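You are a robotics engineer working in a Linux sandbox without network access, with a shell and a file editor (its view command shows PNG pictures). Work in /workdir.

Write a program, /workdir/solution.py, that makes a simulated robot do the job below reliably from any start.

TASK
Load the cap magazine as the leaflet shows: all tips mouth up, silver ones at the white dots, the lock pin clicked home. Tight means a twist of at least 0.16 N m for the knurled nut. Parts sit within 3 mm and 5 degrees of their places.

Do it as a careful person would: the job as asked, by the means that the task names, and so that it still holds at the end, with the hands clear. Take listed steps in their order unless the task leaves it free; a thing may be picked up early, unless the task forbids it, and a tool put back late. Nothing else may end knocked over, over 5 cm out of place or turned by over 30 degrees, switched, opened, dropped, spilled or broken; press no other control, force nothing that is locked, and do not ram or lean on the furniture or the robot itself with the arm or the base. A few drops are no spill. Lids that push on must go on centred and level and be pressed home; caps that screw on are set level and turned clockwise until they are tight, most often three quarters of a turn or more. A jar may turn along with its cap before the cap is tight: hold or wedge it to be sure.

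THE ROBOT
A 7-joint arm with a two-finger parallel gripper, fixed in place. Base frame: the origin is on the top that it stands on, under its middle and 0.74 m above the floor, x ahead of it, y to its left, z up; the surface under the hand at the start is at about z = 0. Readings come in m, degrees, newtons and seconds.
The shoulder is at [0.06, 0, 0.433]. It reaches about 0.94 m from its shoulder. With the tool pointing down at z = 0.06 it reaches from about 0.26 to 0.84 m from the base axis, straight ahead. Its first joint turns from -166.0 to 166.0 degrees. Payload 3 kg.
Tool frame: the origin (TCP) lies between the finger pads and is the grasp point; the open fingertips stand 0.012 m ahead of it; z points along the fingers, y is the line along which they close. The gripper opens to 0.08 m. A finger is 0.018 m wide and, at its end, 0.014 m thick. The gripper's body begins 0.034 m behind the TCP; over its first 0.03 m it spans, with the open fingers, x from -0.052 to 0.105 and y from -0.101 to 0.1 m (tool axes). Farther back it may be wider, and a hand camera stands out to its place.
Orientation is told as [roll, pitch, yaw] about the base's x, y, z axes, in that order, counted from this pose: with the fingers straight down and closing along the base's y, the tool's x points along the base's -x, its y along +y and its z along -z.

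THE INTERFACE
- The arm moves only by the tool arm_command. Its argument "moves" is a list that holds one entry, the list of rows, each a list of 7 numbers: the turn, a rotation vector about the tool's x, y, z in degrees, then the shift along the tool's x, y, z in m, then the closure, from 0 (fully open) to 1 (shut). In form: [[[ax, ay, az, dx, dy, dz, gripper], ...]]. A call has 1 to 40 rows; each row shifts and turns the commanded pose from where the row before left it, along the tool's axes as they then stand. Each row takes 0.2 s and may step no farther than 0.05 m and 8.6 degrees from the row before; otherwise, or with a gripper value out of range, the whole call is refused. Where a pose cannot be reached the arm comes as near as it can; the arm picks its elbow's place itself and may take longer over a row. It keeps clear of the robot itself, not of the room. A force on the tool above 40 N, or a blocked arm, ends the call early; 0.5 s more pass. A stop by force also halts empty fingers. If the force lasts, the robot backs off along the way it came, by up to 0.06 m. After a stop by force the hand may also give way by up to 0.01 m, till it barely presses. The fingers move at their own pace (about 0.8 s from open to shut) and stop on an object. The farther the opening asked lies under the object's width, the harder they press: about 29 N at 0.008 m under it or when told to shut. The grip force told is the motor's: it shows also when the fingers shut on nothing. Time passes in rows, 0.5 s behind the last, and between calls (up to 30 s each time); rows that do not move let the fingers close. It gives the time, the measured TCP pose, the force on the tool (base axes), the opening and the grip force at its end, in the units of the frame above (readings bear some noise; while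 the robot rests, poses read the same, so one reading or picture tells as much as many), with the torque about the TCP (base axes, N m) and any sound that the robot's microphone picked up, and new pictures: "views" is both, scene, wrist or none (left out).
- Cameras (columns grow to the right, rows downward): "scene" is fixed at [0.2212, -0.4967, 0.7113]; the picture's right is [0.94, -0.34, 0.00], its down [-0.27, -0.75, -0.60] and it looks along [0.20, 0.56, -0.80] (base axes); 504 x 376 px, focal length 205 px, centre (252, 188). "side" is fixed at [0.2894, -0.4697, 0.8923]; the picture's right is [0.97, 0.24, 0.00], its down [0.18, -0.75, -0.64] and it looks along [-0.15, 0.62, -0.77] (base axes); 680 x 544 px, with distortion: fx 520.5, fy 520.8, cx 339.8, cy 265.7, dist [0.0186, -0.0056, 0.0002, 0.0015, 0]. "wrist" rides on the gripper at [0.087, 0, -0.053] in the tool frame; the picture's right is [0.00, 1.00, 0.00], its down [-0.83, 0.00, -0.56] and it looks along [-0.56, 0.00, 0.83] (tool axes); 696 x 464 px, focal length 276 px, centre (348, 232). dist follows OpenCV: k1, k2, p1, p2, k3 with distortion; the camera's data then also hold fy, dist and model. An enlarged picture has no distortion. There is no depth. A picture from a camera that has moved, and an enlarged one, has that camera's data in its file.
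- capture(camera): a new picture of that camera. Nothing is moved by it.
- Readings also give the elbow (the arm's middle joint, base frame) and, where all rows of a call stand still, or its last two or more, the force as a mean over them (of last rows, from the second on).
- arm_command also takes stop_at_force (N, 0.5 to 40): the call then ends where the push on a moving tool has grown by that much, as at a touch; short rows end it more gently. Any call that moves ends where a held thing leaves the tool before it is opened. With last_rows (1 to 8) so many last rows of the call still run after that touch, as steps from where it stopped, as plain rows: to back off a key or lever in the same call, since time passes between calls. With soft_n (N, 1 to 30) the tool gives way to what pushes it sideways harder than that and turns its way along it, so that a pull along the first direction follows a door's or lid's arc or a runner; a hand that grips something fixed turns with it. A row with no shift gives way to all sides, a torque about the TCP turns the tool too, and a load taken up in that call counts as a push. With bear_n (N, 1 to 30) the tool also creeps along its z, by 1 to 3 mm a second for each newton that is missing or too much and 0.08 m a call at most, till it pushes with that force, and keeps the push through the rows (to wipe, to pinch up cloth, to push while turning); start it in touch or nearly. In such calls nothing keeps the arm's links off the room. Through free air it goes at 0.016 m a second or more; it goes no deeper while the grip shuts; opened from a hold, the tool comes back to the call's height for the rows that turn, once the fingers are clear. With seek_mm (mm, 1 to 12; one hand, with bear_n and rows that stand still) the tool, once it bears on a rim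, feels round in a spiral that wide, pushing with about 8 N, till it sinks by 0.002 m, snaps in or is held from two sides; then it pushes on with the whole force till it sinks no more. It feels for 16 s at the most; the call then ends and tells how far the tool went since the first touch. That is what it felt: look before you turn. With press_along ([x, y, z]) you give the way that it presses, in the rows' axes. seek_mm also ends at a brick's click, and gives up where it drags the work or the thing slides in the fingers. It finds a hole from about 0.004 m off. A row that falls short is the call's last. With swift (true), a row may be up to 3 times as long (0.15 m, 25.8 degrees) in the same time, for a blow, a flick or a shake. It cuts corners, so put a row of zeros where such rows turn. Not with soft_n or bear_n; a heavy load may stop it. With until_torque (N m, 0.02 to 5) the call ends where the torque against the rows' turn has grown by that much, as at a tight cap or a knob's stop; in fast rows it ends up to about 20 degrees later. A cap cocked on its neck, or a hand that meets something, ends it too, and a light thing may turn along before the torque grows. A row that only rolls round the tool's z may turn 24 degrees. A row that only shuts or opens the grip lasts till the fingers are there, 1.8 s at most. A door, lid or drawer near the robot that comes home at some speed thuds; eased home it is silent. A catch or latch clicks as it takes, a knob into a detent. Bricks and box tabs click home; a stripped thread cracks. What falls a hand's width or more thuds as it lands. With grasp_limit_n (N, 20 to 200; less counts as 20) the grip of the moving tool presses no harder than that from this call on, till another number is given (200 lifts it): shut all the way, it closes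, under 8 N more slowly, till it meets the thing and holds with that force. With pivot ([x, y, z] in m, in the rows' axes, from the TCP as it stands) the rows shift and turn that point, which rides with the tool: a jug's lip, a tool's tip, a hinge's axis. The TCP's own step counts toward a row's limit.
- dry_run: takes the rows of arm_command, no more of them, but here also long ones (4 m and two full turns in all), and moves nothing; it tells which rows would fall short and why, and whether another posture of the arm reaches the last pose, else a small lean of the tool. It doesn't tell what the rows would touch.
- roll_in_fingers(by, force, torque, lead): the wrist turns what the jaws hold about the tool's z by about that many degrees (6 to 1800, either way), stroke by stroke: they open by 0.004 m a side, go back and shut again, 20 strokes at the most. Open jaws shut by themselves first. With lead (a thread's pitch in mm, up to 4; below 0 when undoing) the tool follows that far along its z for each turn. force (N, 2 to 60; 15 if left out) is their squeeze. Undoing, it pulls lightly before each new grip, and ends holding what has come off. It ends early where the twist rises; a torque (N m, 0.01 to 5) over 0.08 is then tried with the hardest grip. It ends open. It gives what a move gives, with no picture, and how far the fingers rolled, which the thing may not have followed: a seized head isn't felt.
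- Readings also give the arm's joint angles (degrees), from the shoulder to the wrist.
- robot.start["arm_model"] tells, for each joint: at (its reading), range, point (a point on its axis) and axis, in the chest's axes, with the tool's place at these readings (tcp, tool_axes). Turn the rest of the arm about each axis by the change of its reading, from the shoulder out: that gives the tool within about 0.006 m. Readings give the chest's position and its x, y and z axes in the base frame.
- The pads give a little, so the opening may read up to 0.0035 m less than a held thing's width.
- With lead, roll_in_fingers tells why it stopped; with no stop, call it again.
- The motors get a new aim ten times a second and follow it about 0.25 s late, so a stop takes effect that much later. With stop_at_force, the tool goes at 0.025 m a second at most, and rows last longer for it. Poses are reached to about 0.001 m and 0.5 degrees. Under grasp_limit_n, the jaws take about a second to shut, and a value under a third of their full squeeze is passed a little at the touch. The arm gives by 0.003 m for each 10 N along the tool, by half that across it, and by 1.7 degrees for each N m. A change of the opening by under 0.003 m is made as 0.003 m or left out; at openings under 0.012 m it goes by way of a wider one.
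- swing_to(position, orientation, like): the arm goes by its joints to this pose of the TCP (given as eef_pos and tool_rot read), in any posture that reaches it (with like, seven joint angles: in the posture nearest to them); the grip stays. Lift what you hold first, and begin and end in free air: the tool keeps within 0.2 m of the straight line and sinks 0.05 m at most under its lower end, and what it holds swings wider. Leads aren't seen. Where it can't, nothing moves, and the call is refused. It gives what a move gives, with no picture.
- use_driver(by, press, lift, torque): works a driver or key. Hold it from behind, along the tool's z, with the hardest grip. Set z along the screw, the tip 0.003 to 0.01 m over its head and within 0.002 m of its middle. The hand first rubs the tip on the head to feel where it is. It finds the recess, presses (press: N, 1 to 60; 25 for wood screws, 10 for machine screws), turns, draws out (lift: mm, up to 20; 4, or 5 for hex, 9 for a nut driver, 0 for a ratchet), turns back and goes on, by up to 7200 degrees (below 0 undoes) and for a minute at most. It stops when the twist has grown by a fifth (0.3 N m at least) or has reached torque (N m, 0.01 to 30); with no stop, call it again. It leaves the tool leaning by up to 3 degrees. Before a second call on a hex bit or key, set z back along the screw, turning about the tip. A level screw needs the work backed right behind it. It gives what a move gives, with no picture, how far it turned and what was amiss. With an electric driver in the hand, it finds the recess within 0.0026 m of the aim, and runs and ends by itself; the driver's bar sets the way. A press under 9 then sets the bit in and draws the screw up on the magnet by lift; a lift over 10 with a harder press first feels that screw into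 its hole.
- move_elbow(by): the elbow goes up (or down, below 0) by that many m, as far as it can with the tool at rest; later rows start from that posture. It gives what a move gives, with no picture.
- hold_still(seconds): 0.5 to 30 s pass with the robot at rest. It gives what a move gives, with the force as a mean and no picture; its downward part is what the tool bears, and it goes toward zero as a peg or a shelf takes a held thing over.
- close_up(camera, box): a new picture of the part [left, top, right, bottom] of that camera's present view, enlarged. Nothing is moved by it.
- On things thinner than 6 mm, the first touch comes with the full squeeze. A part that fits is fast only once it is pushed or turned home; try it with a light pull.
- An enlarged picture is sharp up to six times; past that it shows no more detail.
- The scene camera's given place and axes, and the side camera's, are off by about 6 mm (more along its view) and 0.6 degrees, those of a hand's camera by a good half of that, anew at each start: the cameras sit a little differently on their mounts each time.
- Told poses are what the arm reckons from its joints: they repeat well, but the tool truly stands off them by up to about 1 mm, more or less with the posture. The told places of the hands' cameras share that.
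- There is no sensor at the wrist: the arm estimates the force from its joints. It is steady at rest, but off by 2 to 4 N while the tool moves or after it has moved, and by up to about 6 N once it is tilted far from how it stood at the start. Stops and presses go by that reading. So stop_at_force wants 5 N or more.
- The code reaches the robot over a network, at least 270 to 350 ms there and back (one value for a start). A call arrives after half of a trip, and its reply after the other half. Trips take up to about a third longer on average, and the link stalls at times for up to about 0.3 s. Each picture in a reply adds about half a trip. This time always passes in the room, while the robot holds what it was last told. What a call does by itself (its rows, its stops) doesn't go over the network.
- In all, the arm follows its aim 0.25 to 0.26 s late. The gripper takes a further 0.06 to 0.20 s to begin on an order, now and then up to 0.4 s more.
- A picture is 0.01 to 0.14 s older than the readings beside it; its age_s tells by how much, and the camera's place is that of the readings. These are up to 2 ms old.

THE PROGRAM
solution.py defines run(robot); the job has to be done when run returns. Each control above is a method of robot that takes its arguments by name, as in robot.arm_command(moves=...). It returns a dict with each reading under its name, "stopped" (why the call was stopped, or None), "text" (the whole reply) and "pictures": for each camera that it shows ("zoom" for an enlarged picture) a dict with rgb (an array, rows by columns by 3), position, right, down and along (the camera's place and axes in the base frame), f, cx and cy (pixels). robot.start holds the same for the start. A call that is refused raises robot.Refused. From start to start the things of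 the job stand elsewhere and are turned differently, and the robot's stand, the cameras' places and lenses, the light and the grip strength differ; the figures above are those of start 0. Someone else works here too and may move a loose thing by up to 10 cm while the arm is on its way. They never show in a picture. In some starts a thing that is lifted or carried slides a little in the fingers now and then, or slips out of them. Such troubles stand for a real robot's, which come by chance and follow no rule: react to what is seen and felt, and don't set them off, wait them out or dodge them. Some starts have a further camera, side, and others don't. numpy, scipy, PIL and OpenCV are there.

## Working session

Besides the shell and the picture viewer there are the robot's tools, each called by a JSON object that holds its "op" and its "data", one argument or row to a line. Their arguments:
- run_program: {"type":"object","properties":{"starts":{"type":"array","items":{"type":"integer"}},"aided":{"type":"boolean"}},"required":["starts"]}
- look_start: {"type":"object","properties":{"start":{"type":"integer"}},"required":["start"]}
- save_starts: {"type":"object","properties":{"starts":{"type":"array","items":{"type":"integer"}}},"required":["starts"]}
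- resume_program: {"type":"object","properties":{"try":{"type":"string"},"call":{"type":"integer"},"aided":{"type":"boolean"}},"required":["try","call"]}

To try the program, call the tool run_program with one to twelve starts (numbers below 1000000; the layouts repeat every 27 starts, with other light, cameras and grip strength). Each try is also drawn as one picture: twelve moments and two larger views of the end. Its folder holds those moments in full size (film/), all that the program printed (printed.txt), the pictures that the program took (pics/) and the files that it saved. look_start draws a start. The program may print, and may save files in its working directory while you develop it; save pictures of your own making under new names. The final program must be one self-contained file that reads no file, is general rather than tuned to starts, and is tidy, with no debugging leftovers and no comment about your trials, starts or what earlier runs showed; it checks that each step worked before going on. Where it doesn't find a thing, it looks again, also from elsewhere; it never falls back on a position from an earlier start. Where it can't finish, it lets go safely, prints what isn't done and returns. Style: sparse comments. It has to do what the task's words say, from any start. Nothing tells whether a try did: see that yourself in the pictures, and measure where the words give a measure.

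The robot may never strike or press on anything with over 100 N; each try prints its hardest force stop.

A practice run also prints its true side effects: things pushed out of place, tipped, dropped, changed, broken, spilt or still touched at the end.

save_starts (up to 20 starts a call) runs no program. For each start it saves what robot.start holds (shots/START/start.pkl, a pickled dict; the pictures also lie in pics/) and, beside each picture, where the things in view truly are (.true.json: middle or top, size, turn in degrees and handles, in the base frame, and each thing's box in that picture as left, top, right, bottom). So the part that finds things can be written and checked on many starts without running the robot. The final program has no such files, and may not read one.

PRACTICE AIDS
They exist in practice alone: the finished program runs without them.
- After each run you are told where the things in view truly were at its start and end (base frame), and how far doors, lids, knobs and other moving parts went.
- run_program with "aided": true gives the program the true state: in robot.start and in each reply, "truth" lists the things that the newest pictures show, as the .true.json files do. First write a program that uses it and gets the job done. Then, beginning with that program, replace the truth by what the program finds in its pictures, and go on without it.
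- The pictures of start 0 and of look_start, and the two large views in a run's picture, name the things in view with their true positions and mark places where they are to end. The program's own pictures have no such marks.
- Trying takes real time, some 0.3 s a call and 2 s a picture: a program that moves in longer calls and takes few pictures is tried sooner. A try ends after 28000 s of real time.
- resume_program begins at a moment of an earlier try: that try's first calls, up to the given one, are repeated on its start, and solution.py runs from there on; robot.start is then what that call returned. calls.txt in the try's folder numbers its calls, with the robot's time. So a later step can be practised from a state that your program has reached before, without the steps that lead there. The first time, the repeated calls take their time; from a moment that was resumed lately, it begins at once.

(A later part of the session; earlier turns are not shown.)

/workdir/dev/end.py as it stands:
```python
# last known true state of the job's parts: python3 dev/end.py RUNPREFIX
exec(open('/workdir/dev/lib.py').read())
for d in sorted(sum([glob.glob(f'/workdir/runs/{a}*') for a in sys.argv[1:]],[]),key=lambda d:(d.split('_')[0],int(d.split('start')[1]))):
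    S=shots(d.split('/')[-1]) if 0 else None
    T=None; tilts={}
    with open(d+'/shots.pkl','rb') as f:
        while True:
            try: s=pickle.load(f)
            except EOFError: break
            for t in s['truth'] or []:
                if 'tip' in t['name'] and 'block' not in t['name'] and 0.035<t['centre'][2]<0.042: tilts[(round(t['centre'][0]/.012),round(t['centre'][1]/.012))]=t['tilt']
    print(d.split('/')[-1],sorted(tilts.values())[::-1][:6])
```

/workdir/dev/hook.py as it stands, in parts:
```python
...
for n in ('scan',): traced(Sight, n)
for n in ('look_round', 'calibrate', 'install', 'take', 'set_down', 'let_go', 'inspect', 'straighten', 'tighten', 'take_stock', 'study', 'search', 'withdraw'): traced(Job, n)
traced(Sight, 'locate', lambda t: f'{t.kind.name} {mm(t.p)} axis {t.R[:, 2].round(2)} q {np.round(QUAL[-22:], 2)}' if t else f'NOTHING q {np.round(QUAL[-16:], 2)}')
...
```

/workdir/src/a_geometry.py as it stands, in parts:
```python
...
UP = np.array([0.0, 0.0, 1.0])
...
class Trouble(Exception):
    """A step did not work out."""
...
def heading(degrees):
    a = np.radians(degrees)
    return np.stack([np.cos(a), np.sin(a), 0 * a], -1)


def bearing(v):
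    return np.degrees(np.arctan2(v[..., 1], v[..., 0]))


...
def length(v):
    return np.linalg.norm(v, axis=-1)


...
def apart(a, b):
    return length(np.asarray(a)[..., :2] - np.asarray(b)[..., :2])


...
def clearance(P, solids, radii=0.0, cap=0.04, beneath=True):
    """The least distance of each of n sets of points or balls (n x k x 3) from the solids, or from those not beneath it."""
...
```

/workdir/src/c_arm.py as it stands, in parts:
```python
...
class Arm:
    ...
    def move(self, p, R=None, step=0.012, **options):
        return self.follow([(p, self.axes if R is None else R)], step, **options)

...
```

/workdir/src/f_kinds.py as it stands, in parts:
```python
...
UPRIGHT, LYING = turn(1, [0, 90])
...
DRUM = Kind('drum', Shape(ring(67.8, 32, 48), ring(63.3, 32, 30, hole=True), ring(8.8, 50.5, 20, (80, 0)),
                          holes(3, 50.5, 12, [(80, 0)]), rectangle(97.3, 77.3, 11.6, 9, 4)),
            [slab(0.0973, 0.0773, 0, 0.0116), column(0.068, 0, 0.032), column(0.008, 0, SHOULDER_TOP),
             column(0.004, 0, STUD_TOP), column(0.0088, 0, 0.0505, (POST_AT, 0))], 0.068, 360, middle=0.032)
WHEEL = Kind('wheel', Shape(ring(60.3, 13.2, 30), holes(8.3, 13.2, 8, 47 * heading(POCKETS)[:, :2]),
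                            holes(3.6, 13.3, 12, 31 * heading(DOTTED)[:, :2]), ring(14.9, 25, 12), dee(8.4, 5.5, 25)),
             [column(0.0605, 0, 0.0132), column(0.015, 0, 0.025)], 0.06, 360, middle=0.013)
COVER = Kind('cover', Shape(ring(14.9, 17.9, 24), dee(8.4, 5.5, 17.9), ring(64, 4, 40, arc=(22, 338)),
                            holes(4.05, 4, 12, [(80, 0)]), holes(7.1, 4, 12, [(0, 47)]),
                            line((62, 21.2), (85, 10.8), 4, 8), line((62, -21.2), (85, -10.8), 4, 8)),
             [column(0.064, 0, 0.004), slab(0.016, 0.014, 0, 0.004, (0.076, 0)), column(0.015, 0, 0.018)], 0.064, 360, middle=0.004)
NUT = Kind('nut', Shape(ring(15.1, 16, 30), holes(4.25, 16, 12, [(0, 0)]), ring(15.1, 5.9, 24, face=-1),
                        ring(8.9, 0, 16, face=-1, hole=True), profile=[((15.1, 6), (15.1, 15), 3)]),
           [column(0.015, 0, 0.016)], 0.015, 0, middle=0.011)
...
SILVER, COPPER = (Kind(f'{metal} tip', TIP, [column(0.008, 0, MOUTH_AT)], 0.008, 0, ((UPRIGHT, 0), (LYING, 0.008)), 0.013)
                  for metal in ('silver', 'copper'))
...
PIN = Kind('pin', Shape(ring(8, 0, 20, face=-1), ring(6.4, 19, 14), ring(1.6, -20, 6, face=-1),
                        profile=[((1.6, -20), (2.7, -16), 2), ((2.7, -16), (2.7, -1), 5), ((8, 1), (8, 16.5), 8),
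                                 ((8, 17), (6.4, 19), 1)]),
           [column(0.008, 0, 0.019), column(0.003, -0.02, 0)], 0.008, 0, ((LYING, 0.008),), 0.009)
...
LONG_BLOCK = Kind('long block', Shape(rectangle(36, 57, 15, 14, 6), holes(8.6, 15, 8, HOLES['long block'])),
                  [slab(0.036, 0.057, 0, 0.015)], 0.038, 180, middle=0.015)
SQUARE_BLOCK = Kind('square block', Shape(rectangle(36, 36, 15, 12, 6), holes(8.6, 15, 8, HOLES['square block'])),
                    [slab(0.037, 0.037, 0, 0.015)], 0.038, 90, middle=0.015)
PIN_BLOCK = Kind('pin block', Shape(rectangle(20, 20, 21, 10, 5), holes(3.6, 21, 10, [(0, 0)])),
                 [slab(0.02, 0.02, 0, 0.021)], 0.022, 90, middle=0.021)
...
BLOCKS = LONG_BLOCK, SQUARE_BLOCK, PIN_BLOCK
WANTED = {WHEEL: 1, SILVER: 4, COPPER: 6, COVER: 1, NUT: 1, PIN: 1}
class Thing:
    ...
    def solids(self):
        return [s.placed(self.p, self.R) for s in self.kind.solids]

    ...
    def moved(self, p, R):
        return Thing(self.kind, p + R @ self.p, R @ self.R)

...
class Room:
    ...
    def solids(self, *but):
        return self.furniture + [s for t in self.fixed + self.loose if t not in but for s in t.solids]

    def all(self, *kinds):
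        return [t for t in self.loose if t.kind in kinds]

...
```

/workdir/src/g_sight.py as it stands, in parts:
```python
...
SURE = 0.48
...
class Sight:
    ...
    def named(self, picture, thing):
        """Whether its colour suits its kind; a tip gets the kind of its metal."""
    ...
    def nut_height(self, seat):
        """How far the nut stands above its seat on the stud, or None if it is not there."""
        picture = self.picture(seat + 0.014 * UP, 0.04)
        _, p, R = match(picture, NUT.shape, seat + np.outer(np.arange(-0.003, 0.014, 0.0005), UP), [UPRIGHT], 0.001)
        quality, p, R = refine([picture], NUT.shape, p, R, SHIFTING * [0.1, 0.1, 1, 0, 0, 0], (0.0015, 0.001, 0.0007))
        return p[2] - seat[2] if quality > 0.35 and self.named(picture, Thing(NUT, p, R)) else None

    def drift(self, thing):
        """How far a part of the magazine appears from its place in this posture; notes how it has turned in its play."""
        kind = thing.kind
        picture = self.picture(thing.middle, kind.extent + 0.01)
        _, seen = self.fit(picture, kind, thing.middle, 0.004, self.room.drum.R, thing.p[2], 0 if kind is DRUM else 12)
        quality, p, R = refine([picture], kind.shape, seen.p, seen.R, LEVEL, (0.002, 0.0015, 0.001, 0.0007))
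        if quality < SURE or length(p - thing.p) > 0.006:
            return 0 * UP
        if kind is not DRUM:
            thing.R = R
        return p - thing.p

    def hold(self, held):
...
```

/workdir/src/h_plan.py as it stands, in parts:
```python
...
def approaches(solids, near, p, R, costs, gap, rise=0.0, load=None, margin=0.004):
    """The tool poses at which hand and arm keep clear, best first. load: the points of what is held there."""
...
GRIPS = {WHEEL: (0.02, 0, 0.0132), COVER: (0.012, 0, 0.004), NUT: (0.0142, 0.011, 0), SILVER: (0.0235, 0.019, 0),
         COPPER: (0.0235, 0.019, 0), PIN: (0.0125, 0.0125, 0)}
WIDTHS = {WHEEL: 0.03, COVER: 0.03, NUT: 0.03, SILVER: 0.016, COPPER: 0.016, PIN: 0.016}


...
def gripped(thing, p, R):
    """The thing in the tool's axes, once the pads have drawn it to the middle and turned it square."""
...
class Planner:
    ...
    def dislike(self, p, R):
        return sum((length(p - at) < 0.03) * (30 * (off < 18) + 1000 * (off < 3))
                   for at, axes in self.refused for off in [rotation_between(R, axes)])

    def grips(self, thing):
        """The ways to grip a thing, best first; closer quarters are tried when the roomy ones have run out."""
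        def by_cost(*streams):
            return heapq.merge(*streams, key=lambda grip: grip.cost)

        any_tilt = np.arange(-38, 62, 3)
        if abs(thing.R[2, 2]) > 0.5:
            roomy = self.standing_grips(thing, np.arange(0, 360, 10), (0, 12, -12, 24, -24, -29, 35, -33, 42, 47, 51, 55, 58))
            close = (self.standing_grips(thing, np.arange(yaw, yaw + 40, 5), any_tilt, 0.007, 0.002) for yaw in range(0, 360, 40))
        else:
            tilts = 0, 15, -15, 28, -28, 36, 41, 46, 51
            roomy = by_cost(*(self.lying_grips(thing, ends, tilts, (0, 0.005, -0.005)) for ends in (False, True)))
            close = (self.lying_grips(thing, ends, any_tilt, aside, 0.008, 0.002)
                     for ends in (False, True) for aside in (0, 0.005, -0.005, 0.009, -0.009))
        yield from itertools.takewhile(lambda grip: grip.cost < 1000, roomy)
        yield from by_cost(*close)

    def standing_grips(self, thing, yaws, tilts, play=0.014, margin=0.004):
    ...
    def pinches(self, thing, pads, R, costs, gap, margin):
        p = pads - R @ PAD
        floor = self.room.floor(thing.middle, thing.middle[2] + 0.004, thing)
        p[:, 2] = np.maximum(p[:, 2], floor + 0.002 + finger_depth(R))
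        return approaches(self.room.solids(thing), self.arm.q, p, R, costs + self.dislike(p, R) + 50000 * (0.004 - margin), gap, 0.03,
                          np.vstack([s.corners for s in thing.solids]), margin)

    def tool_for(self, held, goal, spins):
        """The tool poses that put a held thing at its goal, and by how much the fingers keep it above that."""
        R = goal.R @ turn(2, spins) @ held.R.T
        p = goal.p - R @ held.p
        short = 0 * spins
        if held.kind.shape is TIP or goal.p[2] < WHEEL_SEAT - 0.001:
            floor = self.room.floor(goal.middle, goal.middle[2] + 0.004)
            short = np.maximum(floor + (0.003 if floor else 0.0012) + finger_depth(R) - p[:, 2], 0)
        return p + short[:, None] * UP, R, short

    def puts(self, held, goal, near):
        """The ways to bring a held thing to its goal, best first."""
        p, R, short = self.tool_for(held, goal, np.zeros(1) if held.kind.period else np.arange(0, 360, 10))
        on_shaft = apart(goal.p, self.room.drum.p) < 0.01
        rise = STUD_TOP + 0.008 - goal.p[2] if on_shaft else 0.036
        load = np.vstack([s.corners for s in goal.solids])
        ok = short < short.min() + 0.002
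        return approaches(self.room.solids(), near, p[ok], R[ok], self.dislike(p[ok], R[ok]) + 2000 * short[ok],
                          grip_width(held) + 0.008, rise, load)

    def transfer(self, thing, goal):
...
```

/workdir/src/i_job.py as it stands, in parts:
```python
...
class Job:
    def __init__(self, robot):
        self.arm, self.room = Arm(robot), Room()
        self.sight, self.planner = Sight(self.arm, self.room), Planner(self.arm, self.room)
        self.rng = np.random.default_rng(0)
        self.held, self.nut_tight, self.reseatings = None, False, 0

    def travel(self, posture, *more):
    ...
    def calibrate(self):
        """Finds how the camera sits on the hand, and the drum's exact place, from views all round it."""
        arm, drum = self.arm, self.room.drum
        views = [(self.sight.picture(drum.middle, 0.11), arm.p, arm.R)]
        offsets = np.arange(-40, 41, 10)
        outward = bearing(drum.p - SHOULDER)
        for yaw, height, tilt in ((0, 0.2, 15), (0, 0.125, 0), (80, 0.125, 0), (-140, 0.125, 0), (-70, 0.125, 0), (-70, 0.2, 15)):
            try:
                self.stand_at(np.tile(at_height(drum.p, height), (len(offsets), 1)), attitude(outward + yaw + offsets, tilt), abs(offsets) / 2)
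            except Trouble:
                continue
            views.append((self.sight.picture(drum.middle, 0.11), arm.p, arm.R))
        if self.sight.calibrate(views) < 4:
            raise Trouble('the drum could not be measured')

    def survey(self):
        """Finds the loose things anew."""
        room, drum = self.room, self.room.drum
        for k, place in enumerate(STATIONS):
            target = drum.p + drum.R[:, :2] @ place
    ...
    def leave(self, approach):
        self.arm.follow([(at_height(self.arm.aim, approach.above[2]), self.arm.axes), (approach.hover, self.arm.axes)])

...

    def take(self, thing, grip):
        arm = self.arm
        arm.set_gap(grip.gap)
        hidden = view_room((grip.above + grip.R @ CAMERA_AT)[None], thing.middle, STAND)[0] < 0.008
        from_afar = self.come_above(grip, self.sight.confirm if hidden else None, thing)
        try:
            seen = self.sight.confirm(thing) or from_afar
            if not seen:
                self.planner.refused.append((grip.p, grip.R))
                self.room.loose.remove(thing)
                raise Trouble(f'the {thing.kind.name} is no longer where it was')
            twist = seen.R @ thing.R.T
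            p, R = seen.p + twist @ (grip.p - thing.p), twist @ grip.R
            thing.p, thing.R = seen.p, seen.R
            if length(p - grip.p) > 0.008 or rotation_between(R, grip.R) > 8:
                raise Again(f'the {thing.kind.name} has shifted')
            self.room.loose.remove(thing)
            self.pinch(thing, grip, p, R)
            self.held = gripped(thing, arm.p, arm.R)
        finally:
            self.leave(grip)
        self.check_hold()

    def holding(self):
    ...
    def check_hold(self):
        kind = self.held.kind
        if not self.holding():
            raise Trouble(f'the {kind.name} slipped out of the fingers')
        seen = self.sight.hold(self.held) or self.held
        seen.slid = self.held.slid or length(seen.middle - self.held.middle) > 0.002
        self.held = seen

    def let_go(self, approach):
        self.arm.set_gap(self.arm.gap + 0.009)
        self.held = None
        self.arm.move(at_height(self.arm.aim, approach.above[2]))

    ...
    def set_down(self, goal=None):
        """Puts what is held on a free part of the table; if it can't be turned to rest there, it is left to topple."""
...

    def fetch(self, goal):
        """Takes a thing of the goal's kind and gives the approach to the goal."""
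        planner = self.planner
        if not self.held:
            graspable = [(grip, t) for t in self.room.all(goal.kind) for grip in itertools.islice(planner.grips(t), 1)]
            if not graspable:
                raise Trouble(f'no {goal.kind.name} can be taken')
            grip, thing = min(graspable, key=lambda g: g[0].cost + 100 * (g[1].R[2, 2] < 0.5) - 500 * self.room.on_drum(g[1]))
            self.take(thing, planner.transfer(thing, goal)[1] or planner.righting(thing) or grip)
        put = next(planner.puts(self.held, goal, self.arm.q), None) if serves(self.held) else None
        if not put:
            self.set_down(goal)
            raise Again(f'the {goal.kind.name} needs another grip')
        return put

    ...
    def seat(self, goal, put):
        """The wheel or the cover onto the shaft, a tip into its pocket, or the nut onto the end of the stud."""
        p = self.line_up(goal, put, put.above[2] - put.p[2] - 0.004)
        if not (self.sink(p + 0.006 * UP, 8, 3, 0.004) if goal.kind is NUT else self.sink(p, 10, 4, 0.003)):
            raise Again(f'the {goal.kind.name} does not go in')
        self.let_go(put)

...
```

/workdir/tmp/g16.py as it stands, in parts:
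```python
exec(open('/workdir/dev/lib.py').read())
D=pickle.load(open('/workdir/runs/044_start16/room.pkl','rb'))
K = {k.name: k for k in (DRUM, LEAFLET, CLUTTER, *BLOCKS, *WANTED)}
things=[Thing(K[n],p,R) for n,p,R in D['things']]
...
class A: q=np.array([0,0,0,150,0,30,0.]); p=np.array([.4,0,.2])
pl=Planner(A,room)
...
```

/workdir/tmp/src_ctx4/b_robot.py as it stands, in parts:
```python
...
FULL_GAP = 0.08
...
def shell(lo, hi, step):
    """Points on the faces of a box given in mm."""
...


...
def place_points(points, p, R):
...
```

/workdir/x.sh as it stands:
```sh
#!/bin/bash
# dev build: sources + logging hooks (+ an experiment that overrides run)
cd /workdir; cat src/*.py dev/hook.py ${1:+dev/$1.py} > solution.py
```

```bash
cd /workdir && python3 - <<'E'
import re
def sub(f,a,b):
    s=open(f).read(); assert s.count(a)==1,(f,a,s.count(a)); open(f,'w').write(s.replace(a,b))
g='src/g_sight.py'
sub(g,"""        return p[2] - seat[2] if quality > 0.35 and self.named(picture, Thing(NUT, p, R)) else None
""","""        there = p[2] > seat[2] - 0.008 and quality > (0.35 if self.named(picture, Thing(NUT, p, R)) else 0.55)
        return p[2] - seat[2] if there else None
""")
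sub(g,"""        if quality < SURE or length(p - thing.p) > 0.006:
            return 0 * UP
        if kind is not DRUM:
            thing.R = R
        return p - thing.p
""","""        if quality < SURE or apart(p, thing.p) > 0.003 or length(p - thing.p) > 0.006:
            return 0 * UP
        if kind is not DRUM:
            thing.R = R
        return np.clip(p - thing.p, -0.0015, 0.0015)
""")
h='src/h_plan.py'
sub(h,"""         COPPER: (0.0235, 0.019, 0), PIN: (0.0125, 0.0125, 0)}
WIDTHS = {WHEEL: 0.03, COVER: 0.03, NUT: 0.03, SILVER: 0.016, COPPER: 0.016, PIN: 0.016}
""","""         COPPER: (0.0235, 0.019, 0), PIN: (0.0125, 0.0125, 0), **dict.fromkeys(BLOCKS, (0.009, 0, 0))}
WIDTHS = {WHEEL: 0.03, COVER: 0.03, NUT: 0.03, SILVER: 0.016, COPPER: 0.016, PIN: 0.016,
          LONG_BLOCK: 0.072, SQUARE_BLOCK: 0.073, PIN_BLOCK: 0.04}
""")
sub(h,"""        if abs(thing.R[2, 2]) > 0.5:
            roomy =""","""        if thing.kind in BLOCKS:
            roomy, close = self.standing_grips(thing, thing.yaw + np.arange(90, 450, thing.kind.period), any_tilt), ()
        elif abs(thing.R[2, 2]) > 0.5:
            roomy =""")
sub(h,"""        return approaches(self.room.solids(thing), self.arm.q, p, R, costs + self.dislike(p, R) + 50000 * (0.004 - margin), gap, 0.03,
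                          np.vstack([s.corners for s in thing.solids]), margin)
""","""        return approaches(self.room.solids(thing), self.arm.q, p, R, costs + self.dislike(p, R) + 50000 * (0.004 - margin),
                          min(gap, FULL_GAP), 0.03, np.vstack([s.corners for s in thing.solids]), margin)

    def grip_without(self, part, gone, instead=()):
        \"\"\"The best grip on a part if some things were gone, or None.\"\"\"
        loose = self.room.loose
        self.room.loose = [t for t in loose if t not in gone] + list(instead)
        grip = next(self.grips(part), None)
        self.room.loose = loose
        return grip

    def nudge(self, block, part):
        \"\"\"The grip on a block and the short slide that let the hand get at a part, or None.\"\"\"
        group = [t for t in self.room.loose if t is block or t.in_a_hole and apart(t.p, block.p) < 0.05]
        body = place_points(shell(1000 * block.kind.corners.min(0) + 2 * UP, 1000 * block.kind.corners.max(0), 8), block.p, block.R)
        others, grips, found = self.room.solids(*group), list(itertools.islice(self.grips(block), 12)), []
        for shift in 0.04 * heading(np.arange(0, 360, 30)):
            grip = next((g for g in grips if any(approaches(others, g.posture, g.p + [shift], g.R[None], np.zeros(1), g.gap, 0.03))), None)
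            if grip and clearance(body + [[shift]], others, beneath=False)[0] > 0.004:
                freed = self.grip_without(part, group, [t.moved(shift, UPRIGHT) for t in group])
                found += [(grip.cost + freed.cost, grip, shift)] if freed else []
        return min(found, key=lambda f: f[0])[1:] if found else None
""")
j='src/i_job.py'
sub(j,"""        self.held, self.nut_tight, self.reseatings = None, False, 0
""","""        self.held, self.nut_tight, self.reseatings, self.nudged = None, False, 0, []
""")
sub(j,"""    def take(self, thing, grip):
        arm = self.arm
""","""    def grasp(self, thing, grip):
        arm = self.arm
""")
sub(j,"""            self.held = gripped(thing, arm.p, arm.R)
        finally:
            self.leave(grip)
        self.check_hold()
""","""        except Trouble:
            self.leave(grip)
            raise

    def take(self, thing, grip):
        self.grasp(thing, grip)
        self.held = gripped(thing, self.arm.p, self.arm.R)
        self.leave(grip)
        self.check_hold()
""")
sub(j,"""    def fetch(self, goal):
""","""    def make_room(self, kind):
        \"\"\"Clears the way to a part: another part is put elsewhere, a block is slid aside, once and only a little.\"\"\"
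        room, planner = self.room, self.planner
        for other, part in itertools.product(room.all(*WANTED) + room.all(*BLOCKS), room.all(kind)):
            if other.kind in self.nudged or not 0 < apart(part.p, other.p) < 0.16 or not planner.grip_without(part, [other]):
                continue
            if other.kind in WANTED:
                for grip in itertools.islice(planner.grips(other), 1):
                    self.take(other, grip)
                    return self.set_down()
            else:
                for grip, shift in planner.nudges(other, part)[:1]:
                    self.grasp(other, grip)
                    self.nudged.append(other.kind)
                    self.arm.move(self.arm.aim + shift + 0.001 * UP, stop_at_force=15)
                    self.let_go(grip)
                    return self.leave(grip)

    def fetch(self, goal):
""")
sub(j,"""                raise Trouble(f'no {goal.kind.name} can be taken')
""","""                self.make_room(goal.kind)
                raise Trouble(f'no {goal.kind.name} can be taken')
""")
sub(h,"""    def nudge(self, block, part):
        \"\"\"The grip on a block and the short slide that let the hand get at a part, or None.\"\"\"""","""    def nudges(self, block, part):
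        \"\"\"The short slides of a block that let the hand get at a part, best first: (grip, shift).\"\"\"""")
sub(h,"""        return min(found, key=lambda f: f[0])[1:] if found else None
""","""        return [f[1:] for f in sorted(found, key=lambda f: f[0])]
""")
E
cat >> tmp/g16.py <<'E'
  b=room.all(SQUARE_BLOCK)[0]; t=time.time()
  for g,s in pl.nudges(b,tip): print(round(bearing(g.R[:,1])-90),round(np.degrees(np.arcsin(g.R[2,0]))),round(g.cost),g.p,s)
  print(time.time()-t)
E
python3 tmp/g16.py; grep -n "take_stock\|install\|TROUBLE" runs/044_start16/log.txt | head -20
```

```text
[ 0.1672 -0.0101  0.    ]
[('cover', array([0.2501, 0.1106, 0.    ])), ('square block', array([ 0.26  , -0.0192,  0.    ])), ('pin block', array([0.3601, 0.1306, 0.    ])), ('silver tip', array([ 0.1672, -0.0101,  0.    ]))]
as is 1.1 []
without cover 0.9 []
without square block 0.3 [(0, 55, 119, array([170.2, -10.1,  25.6]), array([ -4.,  29.,   1., 154.,  -3.,  52.,   1.])), (-10, 55, 120, array([170.1, -10.6,  25.6]), array([ -9.,  29.,   2., 154.,   2.,  52.,   1.])), (0, 58, 125, array([170.3, -10.1,  25.4]), array([ -4.,  31.,   1., 152.,  -3.,  56.,   1.])), (-10, 58, 125, array([170.2, -10.6,  25.4]), array([ -9.,  31.,   2., 152.,   2.,  55.,   1.]))]
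-180 1 43 [ 0.2599 -0.0192  0.0144] [0.04 0.   0.  ]
-180 1 43 [ 0.2599 -0.0192  0.0144] [ 0.0346 -0.02    0.    ]
-180 -2 43 [ 0.2601 -0.0192  0.0145] [0.0346 0.02   0.    ]
-180 1 43 [ 0.2599 -0.0192  0.0144] [-0.   -0.04  0.  ]
-180 1 43 [ 0.2599 -0.0192  0.0144] [-0.02   -0.0346  0.    ]
-180 1 43 [ 0.2599 -0.0192  0.0144] [ 0.02   -0.0346  0.    ]
-180 1 43 [ 0.2599 -0.0192  0.0144] [-0.04  0.    0.  ]
-180 1 43 [ 0.2599 -0.0192  0.0144] [-0.0346 -0.02    0.    ]
3.6358165740966797
103:install[56] t71.8 real55 wheel[275.0, 300.0, 26.0]
119:install[90] t127.0 real91 silver tip[289.5, 255.3, 26.0]
127:  TROUBLE in install[109]: the arm was stopped on its way
128:take_stock[109] t157.2 real107
251:install[156] t207.1 real148 silver tip[289.5, 255.3, 26.0]
268:install[196] t268.5 real181 silver tip[312.9, 327.7, 26.0]
290:install[237] t331.0 real211 silver tip[289.3, 344.7, 26.0]
306:install[269] t381.2 real236 silver tip[228.0, 300.0, 26.0]
307:  TROUBLE in install[269]: no silver tip can be taken
308:take_stock[269] t381.2 real237
423:install[316] t433.1 real271 silver tip[228.0, 300.0, 26.0]
424:  TROUBLE in install[316]: no silver tip can be taken
425:take_stock[316] t433.1 real272
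536:install[352] t469.2 real298 silver tip[228.0, 300.0, 26.0]
537:  TROUBLE in install[352]: no silver tip can be taken
538:take_stock[352] t469.2 real299
650:install[388] t505.5 real327 silver tip[228.0, 300.0, 26.0]
651:  TROUBLE in install[388]: no silver tip can be taken
652:take_stock[388] t505.5 real328
763:install[424] t541.4 real357 silver tip[228.0, 300.0, 26.0]
```

```bash
cd /workdir && sed -n 117,130p runs/044_start16/log.txt | cut -c1-330; sed -n 107,111p runs/044_start16/calls.txt | cut -c1-300
```

```text
  fit[89] wheel pitch0 q0.78 [275.4, 299.7, 26.0] yaw-90.0 tint [-0.66  0.52 -0.03] | pocket wheel d0.5 yaw-90.0 tilt0 z0.026
  -> [275.4, 299.7, 26.0] yaw-90.0 q0.83
install[90] t127.0 real91 silver tip[289.5, 255.3, 26.0]
take[90] t127.0 real95 silver tip[381.0, -70.1, 0.0] 
  come[91] to [381.0, -70.1, 27.1] yaw-80 tilt0 cost16 way [0.0, 0.0, 35.0] q [-12.  23.   0. 163.   1.  -6.  67.]
  fit[95] silver tip pitch0 q0.82 [380.5, -70.6, 0.0] yaw0.0 tint [-0.39  0.34 -0.01] | silver tip d0.6 yaw147.0 tilt0 z0.0
  hold[108] silver tip moved [-0.5, 0.1, 0.0] turned [-0.   2.1 -0. ] now [-0.9, 0.1, 13.3] q0.80/0.80 gap 14.4
  come[108] to [288.6, 256.5, 54.8] yaw-60 tilt-2 cost23 way [0.0, 0.0, 35.0] q [ 80.  18. -19. 160.  42.   6.  79.]
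  [109] t157.2 [381.2, 99.0, 107.5] F [-0.4, 1.0, -1.1] gap 0.0 stopped: the held thing left the tool; the commanded pose is now the measured one
  posture is [ 25.8  20.3  -1.3 162.   25.1  -2.5  68.9]
  TROUBLE in install[109]: the arm was stopped on its way
take_stock[109] t157.2 real107
inspect[110] t158.5 real107
drift[112] t162.0 real108 wheel[275.0, 300.0, 26.0]
107 154.2 s hold_still
108 154.5 s close_up
109 157.2 s swing_to
110 158.5 s hold_still
111 160.6 s swing_to
```

```bash
cd /workdir && python3 - <<'E'
def sub(f,a,b):
    s=open(f).read(); assert s.count(a)==1,(f,a,s.count(a)); open(f,'w').write(s.replace(a,b))
j='src/i_job.py'
sub(j,"""                    self.nudged.append(other.kind)
""","""                    self.nudged.append(other.kind)
                    room.loose.append(other.moved(shift, UPRIGHT))
""")
sub('dev/hook.py',"'search', 'withdraw')","'search', 'withdraw', 'make_room', 'grasp')")
E
./x.sh && python3 -c "
import ast;ast.parse(open('/workdir/solution.py').read())"
```

```text
(no output)
```

{"op": "run_program", "data": {
  "starts": [70,55,57,65,67,69,77],
  "aided": true
}}

```text
start 70: the program ran to its end; ended at 1220 s after 748 calls; force stops 0; side effects: none; picture: runs/046_start70/film.png
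truly, at the start (base frame, m): pocket wheel middle [0.164, 0.525, 0.013], turned 55.0 degrees; copper tip middle [0.319, 0.507, 0.016], turned -104.0 degrees; copper tip middle [0.14, 0.699, 0.012], turned -146.0 degrees; copper tip middle [0.358, 0.497, 0.016], turned -104.0 degrees; copper tip middle [0.368, 0.536, 0.016], turned -104.0 degrees; copper tip middle [0.408, 0.598, 0.012], turned -125.0 degrees; copper tip middle [0.293, 0.671, 0.012], turned -55.0 degrees; silver tip middle [0.183, -0.085, 0.012], turned -118.0 degrees; silver tip middle [0.167, -0.011, 0.012], turned 89.0 degrees; silver tip middle [0.381, -0.071, 0.012], turned 147.0 degrees; silver tip middle [0.28, 0.0, 0.016], turned -90.0 degrees; drum cover middle [0.237, 0.105, 0.009], turned -160.0 degrees; knurled nut middle [0.439, 0.084, 0.008], turned 150.0 degrees; lock pin middle [0.417, 0.281, 0.008], turned 160.0 degrees; leaflet middle [0.598, 0.382, 0.133], turned -85.0 degrees; copper tip block middle [0.363, 0.517, 0.008], turned -104.0 degrees
truly, at the end (base frame, m): pocket wheel middle [0.275, 0.3, 0.039], turned -89.0 degrees; copper tip middle [0.322, 0.301, 0.038], turned 133.0 degrees; copper tip middle [0.236, 0.327, 0.038], turned -107.0 degrees; copper tip middle [0.314, 0.273, 0.038], turned 46.0 degrees; copper tip middle [0.26, 0.344, 0.038], turned 136.0 degrees; copper tip middle [0.238, 0.272, 0.038], turned -104.0 degrees; copper tip middle [0.262, 0.255, 0.038], turned -154.0 degrees; silver tip middle [0.289, 0.345, 0.038], turned 11.0 degrees; silver tip middle [0.228, 0.299, 0.038], turned -122.0 degrees; silver tip middle [0.29, 0.255, 0.038], turned -54.0 degrees; silver tip middle [0.313, 0.328, 0.038], turned -180.0 degrees; drum cover middle [0.275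, 0.286, 0.06], turned -90.0 degrees; knurled nut middle [0.275, 0.3, 0.077], turned -169.0 degrees; lock pin middle [0.275, 0.22, 0.054], turned -12.0 degrees; pin block middle [0.36, 0.13, 0.011], turned -90.0 degrees; coated tip block middle [0.3, -0.019, 0.008], turned -90.0 degrees

start 55: the program ran to its end; ended at 1180 s after 681 calls; force stops 0; side effects: none; picture: runs/046_start55/film.png
truly, at the start (base frame, m): pocket wheel middle [0.405, 0.374, 0.013], turned 170.0 degrees; copper tip middle [0.559, 0.486, 0.012], turned -95.0 degrees; copper tip middle [0.485, 0.487, 0.012], turned 52.0 degrees; copper tip middle [0.573, 0.352, 0.012], turned -121.0 degrees; copper tip middle [0.744, 0.39, 0.016], turned -171.0 degrees; copper tip middle [0.583, 0.416, 0.012], turned -8.0 degrees; copper tip middle [0.75, 0.351, 0.016], turned -171.0 degrees; silver tip middle [0.16, -0.073, 0.012], turned 50.0 degrees; silver tip middle [0.208, -0.028, 0.016], turned -124.0 degrees; silver tip middle [0.246, -0.25, 0.012], turned -111.0 degrees; silver tip middle [0.242, -0.05, 0.016], turned -124.0 degrees; drum cover middle [0.298, 0.071, 0.009], turned 150.0 degrees; knurled nut middle [0.665, 0.25, 0.008], turned -55.0 degrees; lock pin middle [0.373, -0.102, 0.008], turned -104.0 degrees; pin block middle [0.417, -0.021, 0.011], turned -135.0 degrees; leaflet middle [0.671, -0.069, 0.133], turned -124.0 degrees
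truly, at the end (base frame, m): pocket wheel middle [0.477, 0.159, 0.039], turned -135.0 degrees; copper tip middle [0.47, 0.206, 0.038], turned -45.0 degrees; copper tip middle [0.511, 0.126, 0.038], turned 99.0 degrees; copper tip middle [0.485, 0.113, 0.038], turned -161.0 degrees; copper tip middle [0.435, 0.138, 0.038], turned -101.0 degrees; copper tip middle [0.498, 0.201, 0.038], turned 21.0 degrees; copper tip middle [0.431, 0.167, 0.038], turned 78.0 degrees; silver tip middle [0.444, 0.192, 0.038], turned 139.0 degrees; silver tip middle [0.519, 0.181, 0.038], turned -53.0 degrees; silver tip middle [0.456, 0.117, 0.038], turned -41.0 degrees; silver tip middle [0.524, 0.152, 0.038], turned -154.0 degrees; drum cover middle [0.468, 0.149, 0.06], turned -135.0 degrees; knurled nut middle [0.477, 0.159, 0.077], turned -60.0 degrees; lock pin middle [0.421, 0.103, 0.054], turned -73.0 degrees; pin block middle [0.417, -0.021, 0.011], turned -135.0 degrees; leaflet middle [0.671, -0.069, 0.133], turned -124.0 degrees

start 57: the program ran to its end; ended at 1193 s after 693 calls; force stops 0; side effects: none; picture: runs/046_start57/film.png
truly, at the start (base frame, m): pocket wheel middle [0.569, 0.406, 0.013], turned 50.0 degrees; copper tip middle [0.722, 0.404, 0.016], turned -139.0 degrees; copper tip middle [0.69, 0.457, 0.012], turned -95.0 degrees; copper tip middle [0.749, 0.374, 0.016], turned -139.0 degrees; copper tip middle [0.779, 0.4, 0.016], turned -139.0 degrees; copper tip middle [0.684, 0.266, 0.012], turned 40.0 degrees; copper tip middle [0.795, 0.295, 0.012], turned -135.0 degrees; silver tip middle [0.237, -0.175, 0.012], turned 33.0 degrees; silver tip middle [0.254, 0.014, 0.016], turned -140.0 degrees; silver tip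 middle [0.337, -0.137, 0.012], turned -169.0 degrees; silver tip middle [0.28, -0.017, 0.016], turned -140.0 degrees; drum cover middle [0.382, 0.054, 0.009], turned 151.0 degrees; knurled nut middle [0.72, 0.306, 0.008], turned 118.0 degrees; lock pin middle [0.522, -0.103, 0.008], turned 51.0 degrees; pin block middle [0.488, -0.021, 0.011], turned -135.0 degrees; coated tip block middle [0.252, -0.014, 0.008], turned -140.0 degrees
truly, at the end (base frame, m): pocket wheel middle [0.548, 0.159, 0.039], turned -135.0 degrees; copper tip middle [0.581, 0.126, 0.038], turned -58.0 degrees; copper tip middle [0.57, 0.201, 0.038], turned -74.0 degrees; copper tip middle [0.541, 0.206, 0.038], turned 163.0 degrees; copper tip middle [0.505, 0.139, 0.038], turned -88.0 degrees; copper tip middle [0.554, 0.113, 0.038], turned 18.0 degrees; copper tip middle [0.501, 0.167, 0.038], turned -84.0 degrees; silver tip middle [0.59, 0.18, 0.038], turned 83.0 degrees; silver tip middle [0.515, 0.193, 0.038], turned 151.0 degrees; silver tip middle [0.526, 0.118, 0.038], turned -90.0 degrees; silver tip middle [0.594, 0.152, 0.038], turned 100.0 degrees; drum cover middle [0.538, 0.149, 0.06], turned -135.0 degrees; knurled nut middle [0.548, 0.159, 0.077], turned 114.0 degrees; lock pin middle [0.491, 0.103, 0.054], turned -55.0 degrees; pin block middle [0.488, -0.021, 0.011], turned -135.0 degrees; coated tip block middle [0.252, -0.015, 0.008], turned -140.0 degrees

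start 65: the program ran to its end; ended at 1064 s after 628 calls; force stops 0; side effects: none; picture: runs/046_start65/film.png
truly, at the start (base frame, m): pocket wheel middle [0.853, 0.265, 0.013], turned -139.0 degrees; copper tip middle [0.775, 0.444, 0.012], turned 35.0 degrees; copper tip middle [0.584, 0.513, 0.012], turned 67.0 degrees; copper tip middle [0.679, 0.353, 0.016], turned -129.0 degrees; copper tip middle [0.704, 0.384, 0.016], turned -129.0 degrees; copper tip middle [0.71, 0.327, 0.016], turned -129.0 degrees; copper tip middle [0.735, 0.359, 0.016], turned -129.0 degrees; silver tip middle [0.179, 0.06, 0.012], turned 94.0 degrees; silver tip middle [0.31, -0.06, 0.016], turned -135.0 degrees; silver tip middle [0.368, -0.147, 0.012], turned 37.0 degrees; silver tip middle [0.338, -0.089, 0.016], turned -135.0 degrees; drum cover middle [0.36, 0.067, 0.009], turned 154.0 degrees; knurled nut middle [0.454, 0.235, 0.008], turned -126.0 degrees; lock pin middle [0.427, -0.052, 0.008], turned 8.0 degrees
truly, at the end (base frame, m): pocket wheel middle [0.548, 0.159, 0.039], turned -135.0 degrees; copper tip middle [0.505, 0.137, 0.038], turned 95.0 degrees; copper tip middle [0.569, 0.2, 0.038], turned -63.0 degrees; copper tip middle [0.555, 0.112, 0.038], turned 2.0 degrees; copper tip middle [0.541, 0.205, 0.038], turned 110.0 degrees; copper tip middle [0.581, 0.125, 0.038], turned -88.0 degrees; copper tip middle [0.501, 0.167, 0.038], turned -99.0 degrees; silver tip middle [0.515, 0.192, 0.038], turned -117.0 degrees; silver tip middle [0.59, 0.18, 0.038], turned 65.0 degrees; silver tip middle [0.526, 0.117, 0.038], turned 87.0 degrees; silver tip middle [0.594, 0.151, 0.038], turned -125.0 degrees; drum cover middle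 [0.538, 0.149, 0.06], turned -134.0 degrees; knurled nut middle [0.548, 0.159, 0.077], turned -150.0 degrees; lock pin middle [0.491, 0.102, 0.054], turned -55.0 degrees; pin block middle [0.488, -0.021, 0.011], turned -135.0 degrees; leaflet middle [0.701, -0.071, 0.133], turned -135.0 degrees

start 67: the program ran to its end; ended at 1283 s after 843 calls; force stops 0; side effects: none; picture: runs/046_start67/film.png
truly, at the start (base frame, m): pocket wheel middle [0.254, 0.361, 0.013], turned -5.0 degrees; copper tip middle [0.032, 0.316, 0.012], turned -32.0 degrees; copper tip middle [0.212, 0.534, 0.012], turned -63.0 degrees; copper tip middle [0.306, 0.477, 0.016], turned -105.0 degrees; copper tip middle [0.238, 0.6, 0.012], turned -40.0 degrees; copper tip middle [0.345, 0.466, 0.016], turned -105.0 degrees; copper tip middle [0.355, 0.505, 0.016], turned -105.0 degrees; silver tip middle [0.24, -0.1, 0.016], turned -90.0 degrees; silver tip middle [0.187, -0.212, 0.012], turned 74.0 degrees; silver tip middle [0.423, -0.027, 0.012], turned 28.0 degrees; drum cover middle [0.229, 0.014, 0.009], turned -166.0 degrees; knurled nut middle [0.388, 0.174, 0.008], turned 91.0 degrees; lock pin middle [0.376, -0.075, 0.008], turned 174.0 degrees; copper tip block middle [0.311, 0.496, 0.008], turned -105.0 degrees; leaflet middle [0.546, 0.28, 0.133], turned -99.0 degrees
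truly, at the end (base frame, m): pocket wheel middle [0.275, 0.2, 0.039], turned -90.0 degrees; copper tip middle [0.237, 0.172, 0.038], turned -141.0 degrees; copper tip middle [0.261, 0.245, 0.038], turned -72.0 degrees; copper tip middle [0.322, 0.201, 0.038], turned 175.0 degrees; copper tip middle [0.261, 0.156, 0.038], turned 50.0 degrees; copper tip middle [0.314, 0.173, 0.038], turned 46.0 degrees; copper tip middle [0.237, 0.227, 0.038], turned -15.0 degrees; silver tip middle [0.228, 0.2, 0.038], turned -112.0 degrees; silver tip middle [0.313, 0.228, 0.038], turned -60.0 degrees; silver tip middle [0.289, 0.245, 0.038], turned 103.0 degrees; silver tip middle [0.29, 0.155, 0.038], turned -152.0 degrees; drum cover middle [0.275, 0.186, 0.06], turned -90.0 degrees; knurled nut middle [0.275, 0.2, 0.077], turned 171.0 degrees; lock pin middle [0.275, 0.12, 0.054], turned -10.0 degrees; pin block middle [0.36, 0.03, 0.011], turned -90.0 degrees; coated tip block middle [0.26, -0.12, 0.008], turned -90.0 degrees

start 69: the program ran to its end; ended at 1313 s after 803 calls; force stops 0; side effects: none; picture: runs/046_start69/film.png
truly, at the start (base frame, m): pocket wheel middle [0.095, 0.411, 0.013], turned 143.0 degrees; copper tip middle [0.28, 0.632, 0.012], turned -103.0 degrees; copper tip middle [0.26, 0.569, 0.012], turned -18.0 degrees; copper tip middle [0.346, 0.642, 0.016], turned -80.0 degrees; copper tip middle [0.339, 0.681, 0.016], turned -80.0 degrees; copper tip middle [0.382, 0.552, 0.012], turned -176.0 degrees; copper tip middle [0.381, 0.745, 0.008], turned -169.0 degrees; silver tip middle [0.373, 0.01, 0.012], turned 69.0 degrees; silver tip middle [0.187, -0.024, 0.016], turned -102.0 degrees; silver tip middle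 [0.393, -0.076, 0.012], turned 44.0 degrees; silver tip middle [0.428, 0.068, 0.012], turned -101.0 degrees; drum cover middle [0.237, 0.105, 0.009], turned -160.0 degrees; knurled nut middle [0.453, 0.14, 0.008], turned -49.0 degrees; lock pin middle [0.38, 0.062, 0.008], turned 144.0 degrees; leaflet middle [0.556, 0.409, 0.133], turned -100.0 degrees; pin block middle [0.36, 0.13, 0.011], turned -90.0 degrees
truly, at the end (base frame, m): pocket wheel middle [0.275, 0.3, 0.039], turned -91.0 degrees; copper tip middle [0.237, 0.273, 0.038], turned 137.0 degrees; copper tip middle [0.313, 0.271, 0.038], turned -57.0 degrees; copper tip middle [0.262, 0.345, 0.038], turned -41.0 degrees; copper tip middle [0.238, 0.329, 0.038], turned 0.0 degrees; copper tip middle [0.322, 0.299, 0.038], turned -116.0 degrees; copper tip middle [0.26, 0.256, 0.038], turned -102.0 degrees; silver tip middle [0.29, 0.344, 0.038], turned 168.0 degrees; silver tip middle [0.228, 0.301, 0.038], turned 27.0 degrees; silver tip middle [0.314, 0.327, 0.038], turned 113.0 degrees; silver tip middle [0.289, 0.255, 0.038], turned 10.0 degrees; drum cover middle [0.275, 0.286, 0.06], turned -90.0 degrees; knurled nut middle [0.275, 0.3, 0.077], turned -9.0 degrees; lock pin middle [0.275, 0.22, 0.054], turned -10.0 degrees; pin block middle [0.36, 0.13, 0.011], turned -90.0 degrees; coated tip block middle [0.202, -0.048, 0.008], turned -102.0 degrees

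start 77: the program ran to its end; ended at 1216 s after 756 calls; force stops 0; side effects: none; picture: runs/046_start77/film.png
truly, at the start (base frame, m): pocket wheel middle [0.408, 0.085, 0.013], turned 37.0 degrees; copper tip middle [0.21, 0.102, 0.012], turned -151.0 degrees; copper tip middle [0.151, 0.247, 0.012], turned 165.0 degrees; copper tip middle [0.295, 0.034, 0.012], turned 119.0 degrees; copper tip middle [0.14, 0.366, 0.016], turned 16.0 degrees; copper tip middle [0.168, 0.415, 0.016], turned 16.0 degrees; copper tip middle [0.129, 0.404, 0.016], turned 16.0 degrees; silver tip middle [0.844, 0.236, 0.012], turned -82.0 degrees; silver tip middle [0.805, 0.347, 0.016], turned -6.0 degrees; silver tip middle [0.771, 0.27, 0.012], turned 15.0 degrees; silver tip middle [0.81, 0.386, 0.016], turned -6.0 degrees; drum cover middle [0.614, 0.104, 0.009], turned -54.0 degrees; knurled nut middle [0.529, 0.436, 0.008], turned -53.0 degrees; lock pin middle [0.455, 0.427, 0.008], turned -43.0 degrees
truly, at the end (base frame, m): pocket wheel middle [0.5, 0.275, 0.039], turned -1.0 degrees; copper tip middle [0.472, 0.238, 0.038], turned -1.0 degrees; copper tip middle [0.527, 0.237, 0.038], turned 132.0 degrees; copper tip middle [0.544, 0.26, 0.038], turned -178.0 degrees; copper tip middle [0.528, 0.313, 0.038], turned -4.0 degrees; copper tip middle [0.501, 0.322, 0.038], turned 26.0 degrees; copper tip middle [0.455, 0.261, 0.038], turned -143.0 degrees; silver tip middle [0.472, 0.313, 0.038], turned -112.0 degrees; silver tip middle [0.455, 0.29, 0.038], turned -27.0 degrees; silver tip middle [0.545, 0.289, 0.038], turned 14.0 degrees; silver tip middle [0.5, 0.228, 0.038], turned 35.0 degrees; drum cover middle [0.514, 0.275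, 0.06], turned 0.0 degrees; knurled nut middle [0.5, 0.275, 0.077], turned -81.0 degrees; lock pin middle [0.58, 0.275, 0.054], turned -3.0 degrees; pin block middle [0.67, 0.36, 0.011], turned 0.0 degrees; coated tip block middle [0.827, 0.364, 0.008], turned -6.0 degrees
```

```bash
cd /workdir; python3 dev/sum.py 046 | grep -v "posture is" | cut -c1-190
```

```text
== 046_start55 layout 1 END real 616
   211 silver tip | hold[233] silver tip moved [0.6, -0.0, -1.3] turned [ 0.  -4.6  0. ] now [-10.9, -0.0, 11.7] q0.75/0.75 gap 14.6
   527 pin | set_down[613] t1074.7 real559 pin[420.4, 102.8, 55.0]
   527 pin | hold[623] pin NOT MADE OUT gap 15.0
   527 pin | TROUBLE in install[634]: the pin needs another grip
== 046_start57 layout 3 END real 614
   290 copper tip | hold[305] copper tip moved [-1.0, 0.1, 0.8] turned [ 0.   4.5 -0. ] now [-1.1, 0.1, 15.5] q0.71/0.69 gap 14.8
   290 copper tip | hold[312] copper tip moved [-2.3, -0.5, 1.4] turned [ 0.  -5.3 -0. ] now [-3.4, -0.4, 16.9] q0.71/0.80 gap 14.8
== 046_start65 layout 11 END real 573
== 046_start67 layout 13 END real 691
   183 silver tip | hold[209] silver tip moved [-0.8, 0.2, 0.4] turned [0.  3.4 0. ] now [-0.7, 0.6, 14.2] q0.73/0.73 gap 14.5
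   217 silver tip | TROUBLE in grasp[239]: the silver tip was not gripped well
   287 silver tip | hold[300] silver tip moved [-0.0, 0.4, 2.0] turned [-0.  0. -0.] now [0.4, -1.2, 12.3] q0.66/0.68 gap 22.0
   287 silver tip | set_down[300] t393.6 real227 silver tip[227.7, 200.2, 26.0]
   287 silver tip | hold[302] silver tip moved [-4.1, 0.2, 3.3] turned [  0. -28.  -0.] now [-3.7, -1.0, 15.6] q0.63/0.72 gap 22.0
   287 silver tip | hold[307] silver tip moved [0.9, 0.2, -0.7] turned [-0.  4. -0.] now [-2.8, -0.8, 14.9] q0.68/0.73 gap 22.0
   287 silver tip | TROUBLE in install[318]: the silver tip needs another grip
   318 silver tip | TROUBLE in grasp[324]: the silver tip is no longer where it was
   410 copper tip | hold[437] copper tip moved [-1.0, -0.2, 0.5] turned [0.  4.3 0. ] now [-0.8, -0.2, 14.3] q0.70/0.72 gap 14.5
== 046_start69 layout 15 END real 682
   419 copper tip | hold[433] copper tip moved [-0.5, 0.3, -0.5] turned [ 0.  -3.8 -0. ] now [-7.8, 0.3, 3.8] q0.73/0.71 gap 14.8
   419 copper tip | set_down[433] t627.6 real337 copper tip[259.7, 255.9, 26.0]
   419 copper tip | TROUBLE in install[447]: the copper tip needs another grip
   447 copper tip | TROUBLE in install[488]: the copper tip is not seen in its place
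   523 cover | TROUBLE in install[537]: a tip leans in its pocket
== 046_start70 layout 16 END real 672
   56 wheel | [75] t101.2 [182.8, 506.2, 101.4] F [-0.7, 0.0, 0.8] gap 0.0 stopped: the held thing left the tool; the commanded pose is now the measured one
   56 wheel | TROUBLE in install[75]: the arm was stopped on its way
   260 silver tip | TROUBLE in install[276]: no silver tip can be taken
   314 silver tip | dry run refuses would fall short: row 5 (row 5: the arm would meet the robot's body; short by 0.007 m and 0.0 degrees; another posture of the arm reaches the last pose)
   314 silver tip | TROUBLE in grasp[317]: the arm does not reach that pose
   403 copper tip | hold[416] copper tip moved [-0.4, 0.5, 3.3] turned [0.  1.5 0. ] now [-0.7, 0.5, 17.4] q0.74/0.77 gap 13.8
   432 copper tip | hold[452] copper tip moved [-0.8, 0.2, 0.4] turned [0.  3.5 0. ] now [-1.4, 0.5, 14.7] q0.65/0.65 gap 14.5
== 046_start77 layout 23 END real 642
   126 silver tip | hold[139] silver tip moved [-0.7, 0.2, 0.4] turned [-0.   3.5 -0. ] now [4.0, 0.2, 13.4] q0.87/0.89 gap 14.8
   155 silver tip | hold[173] silver tip moved [-0.6, 0.2, 0.2] turned [-0.   3.2 -0. ] now [3.6, 0.2, 14.0] q0.92/0.77 gap 14.8
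   192 silver tip | hold[215] silver tip moved [-0.7, 0.3, 0.2] turned [ 0.  -3.7 -0. ] now [4.1, 0.4, 12.8] q0.66/0.76 gap 14.8
   334 copper tip | [349] t496.1 [381.7, 81.5, 93.3] F [0.3, -2.1, -1.3] gap 0.0 stopped: the held thing left the tool; the commanded pose is now the measured one
   334 copper tip | TROUBLE in install[349]: the arm was stopped on its way
   432 copper tip | hold[456] copper tip moved [0.5, 0.2, 0.5] turned [0.  3.9 0. ] now [6.1, 0.4, 11.8] q0.78/0.84 gap 14.8
   596 pin | set_down[695] t1115.6 real588 pin[579.8, 274.4, 55.0]
   596 pin | TROUBLE in install[715]: the pin needs another grip
```

```bash
cd /workdir && cat tmp/nut.py | head -20; for s in 70 55 57 65 67 69 77; do echo $s $(grep -c snap runs/046_start$s/log.txt) $(grep -A1 "^holds_twist" runs/046_start$s/log.txt | grep -- "->" | tr -d '\n'); done; python3 dev/end.py 046 2>&1 | tail -8
```

```text
exec(open('/workdir/dev/lib.py').read())
import re
for d in sorted(sum([glob.glob(f'/workdir/runs/{a}*') for a in sys.argv[1:]],[])):
    L=open(d+'/log.txt').read().split('\n'); S=shots(d.split('/')[-1])
    i=[k for k,l in enumerate(L) if l.startswith('tighten')]
    if not i: continue
    n0=int(re.search(r'\[(\d+)\]',L[i[0]])[1]); out=[]
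    for l in L[i[0]:]:
        if l.startswith('take['): n1=int(re.search(r'\[(\d+)\]',l)[1]); break
        m=re.match(r'  \[(\d+)\].*(row \d+: the torque|rolled: [\d.-]+|torque asked)',l)
        if m: out.append((int(m[1]),m[2][:11]+('!' if 'torque asked' in l else '')))
    for n,s in S.items():
        if n0<n<n1+40:
            for t in s['truth'] or []:
                if 'nut' in t['name']: out.append((n,f"y{t['yaw']:.0f}z{t['foot_top_z'][0]*1000:.0f}"))
    print(d.split('/')[-1],*[o[1] for o in sorted(out)])
70 1 -> True
55 1 -> True
57 1 -> True
65 1 -> True
67 1 -> True
69 1 -> True
77 1 -> True
046_start55 [0, 0, 0, 0, 0, 0]
046_start57 [0, 0, 0, 0, 0, 0]
046_start65 [0, 0, 0, 0, 0, 0]
046_start67 [0, 0, 0, 0, 0, 0]
046_start69 [0, 0, 0, 0, 0, 0]
046_start70 [0, 0, 0, 0, 0, 0]
046_start77 [0, 0, 0, 0, 0, 0]
```

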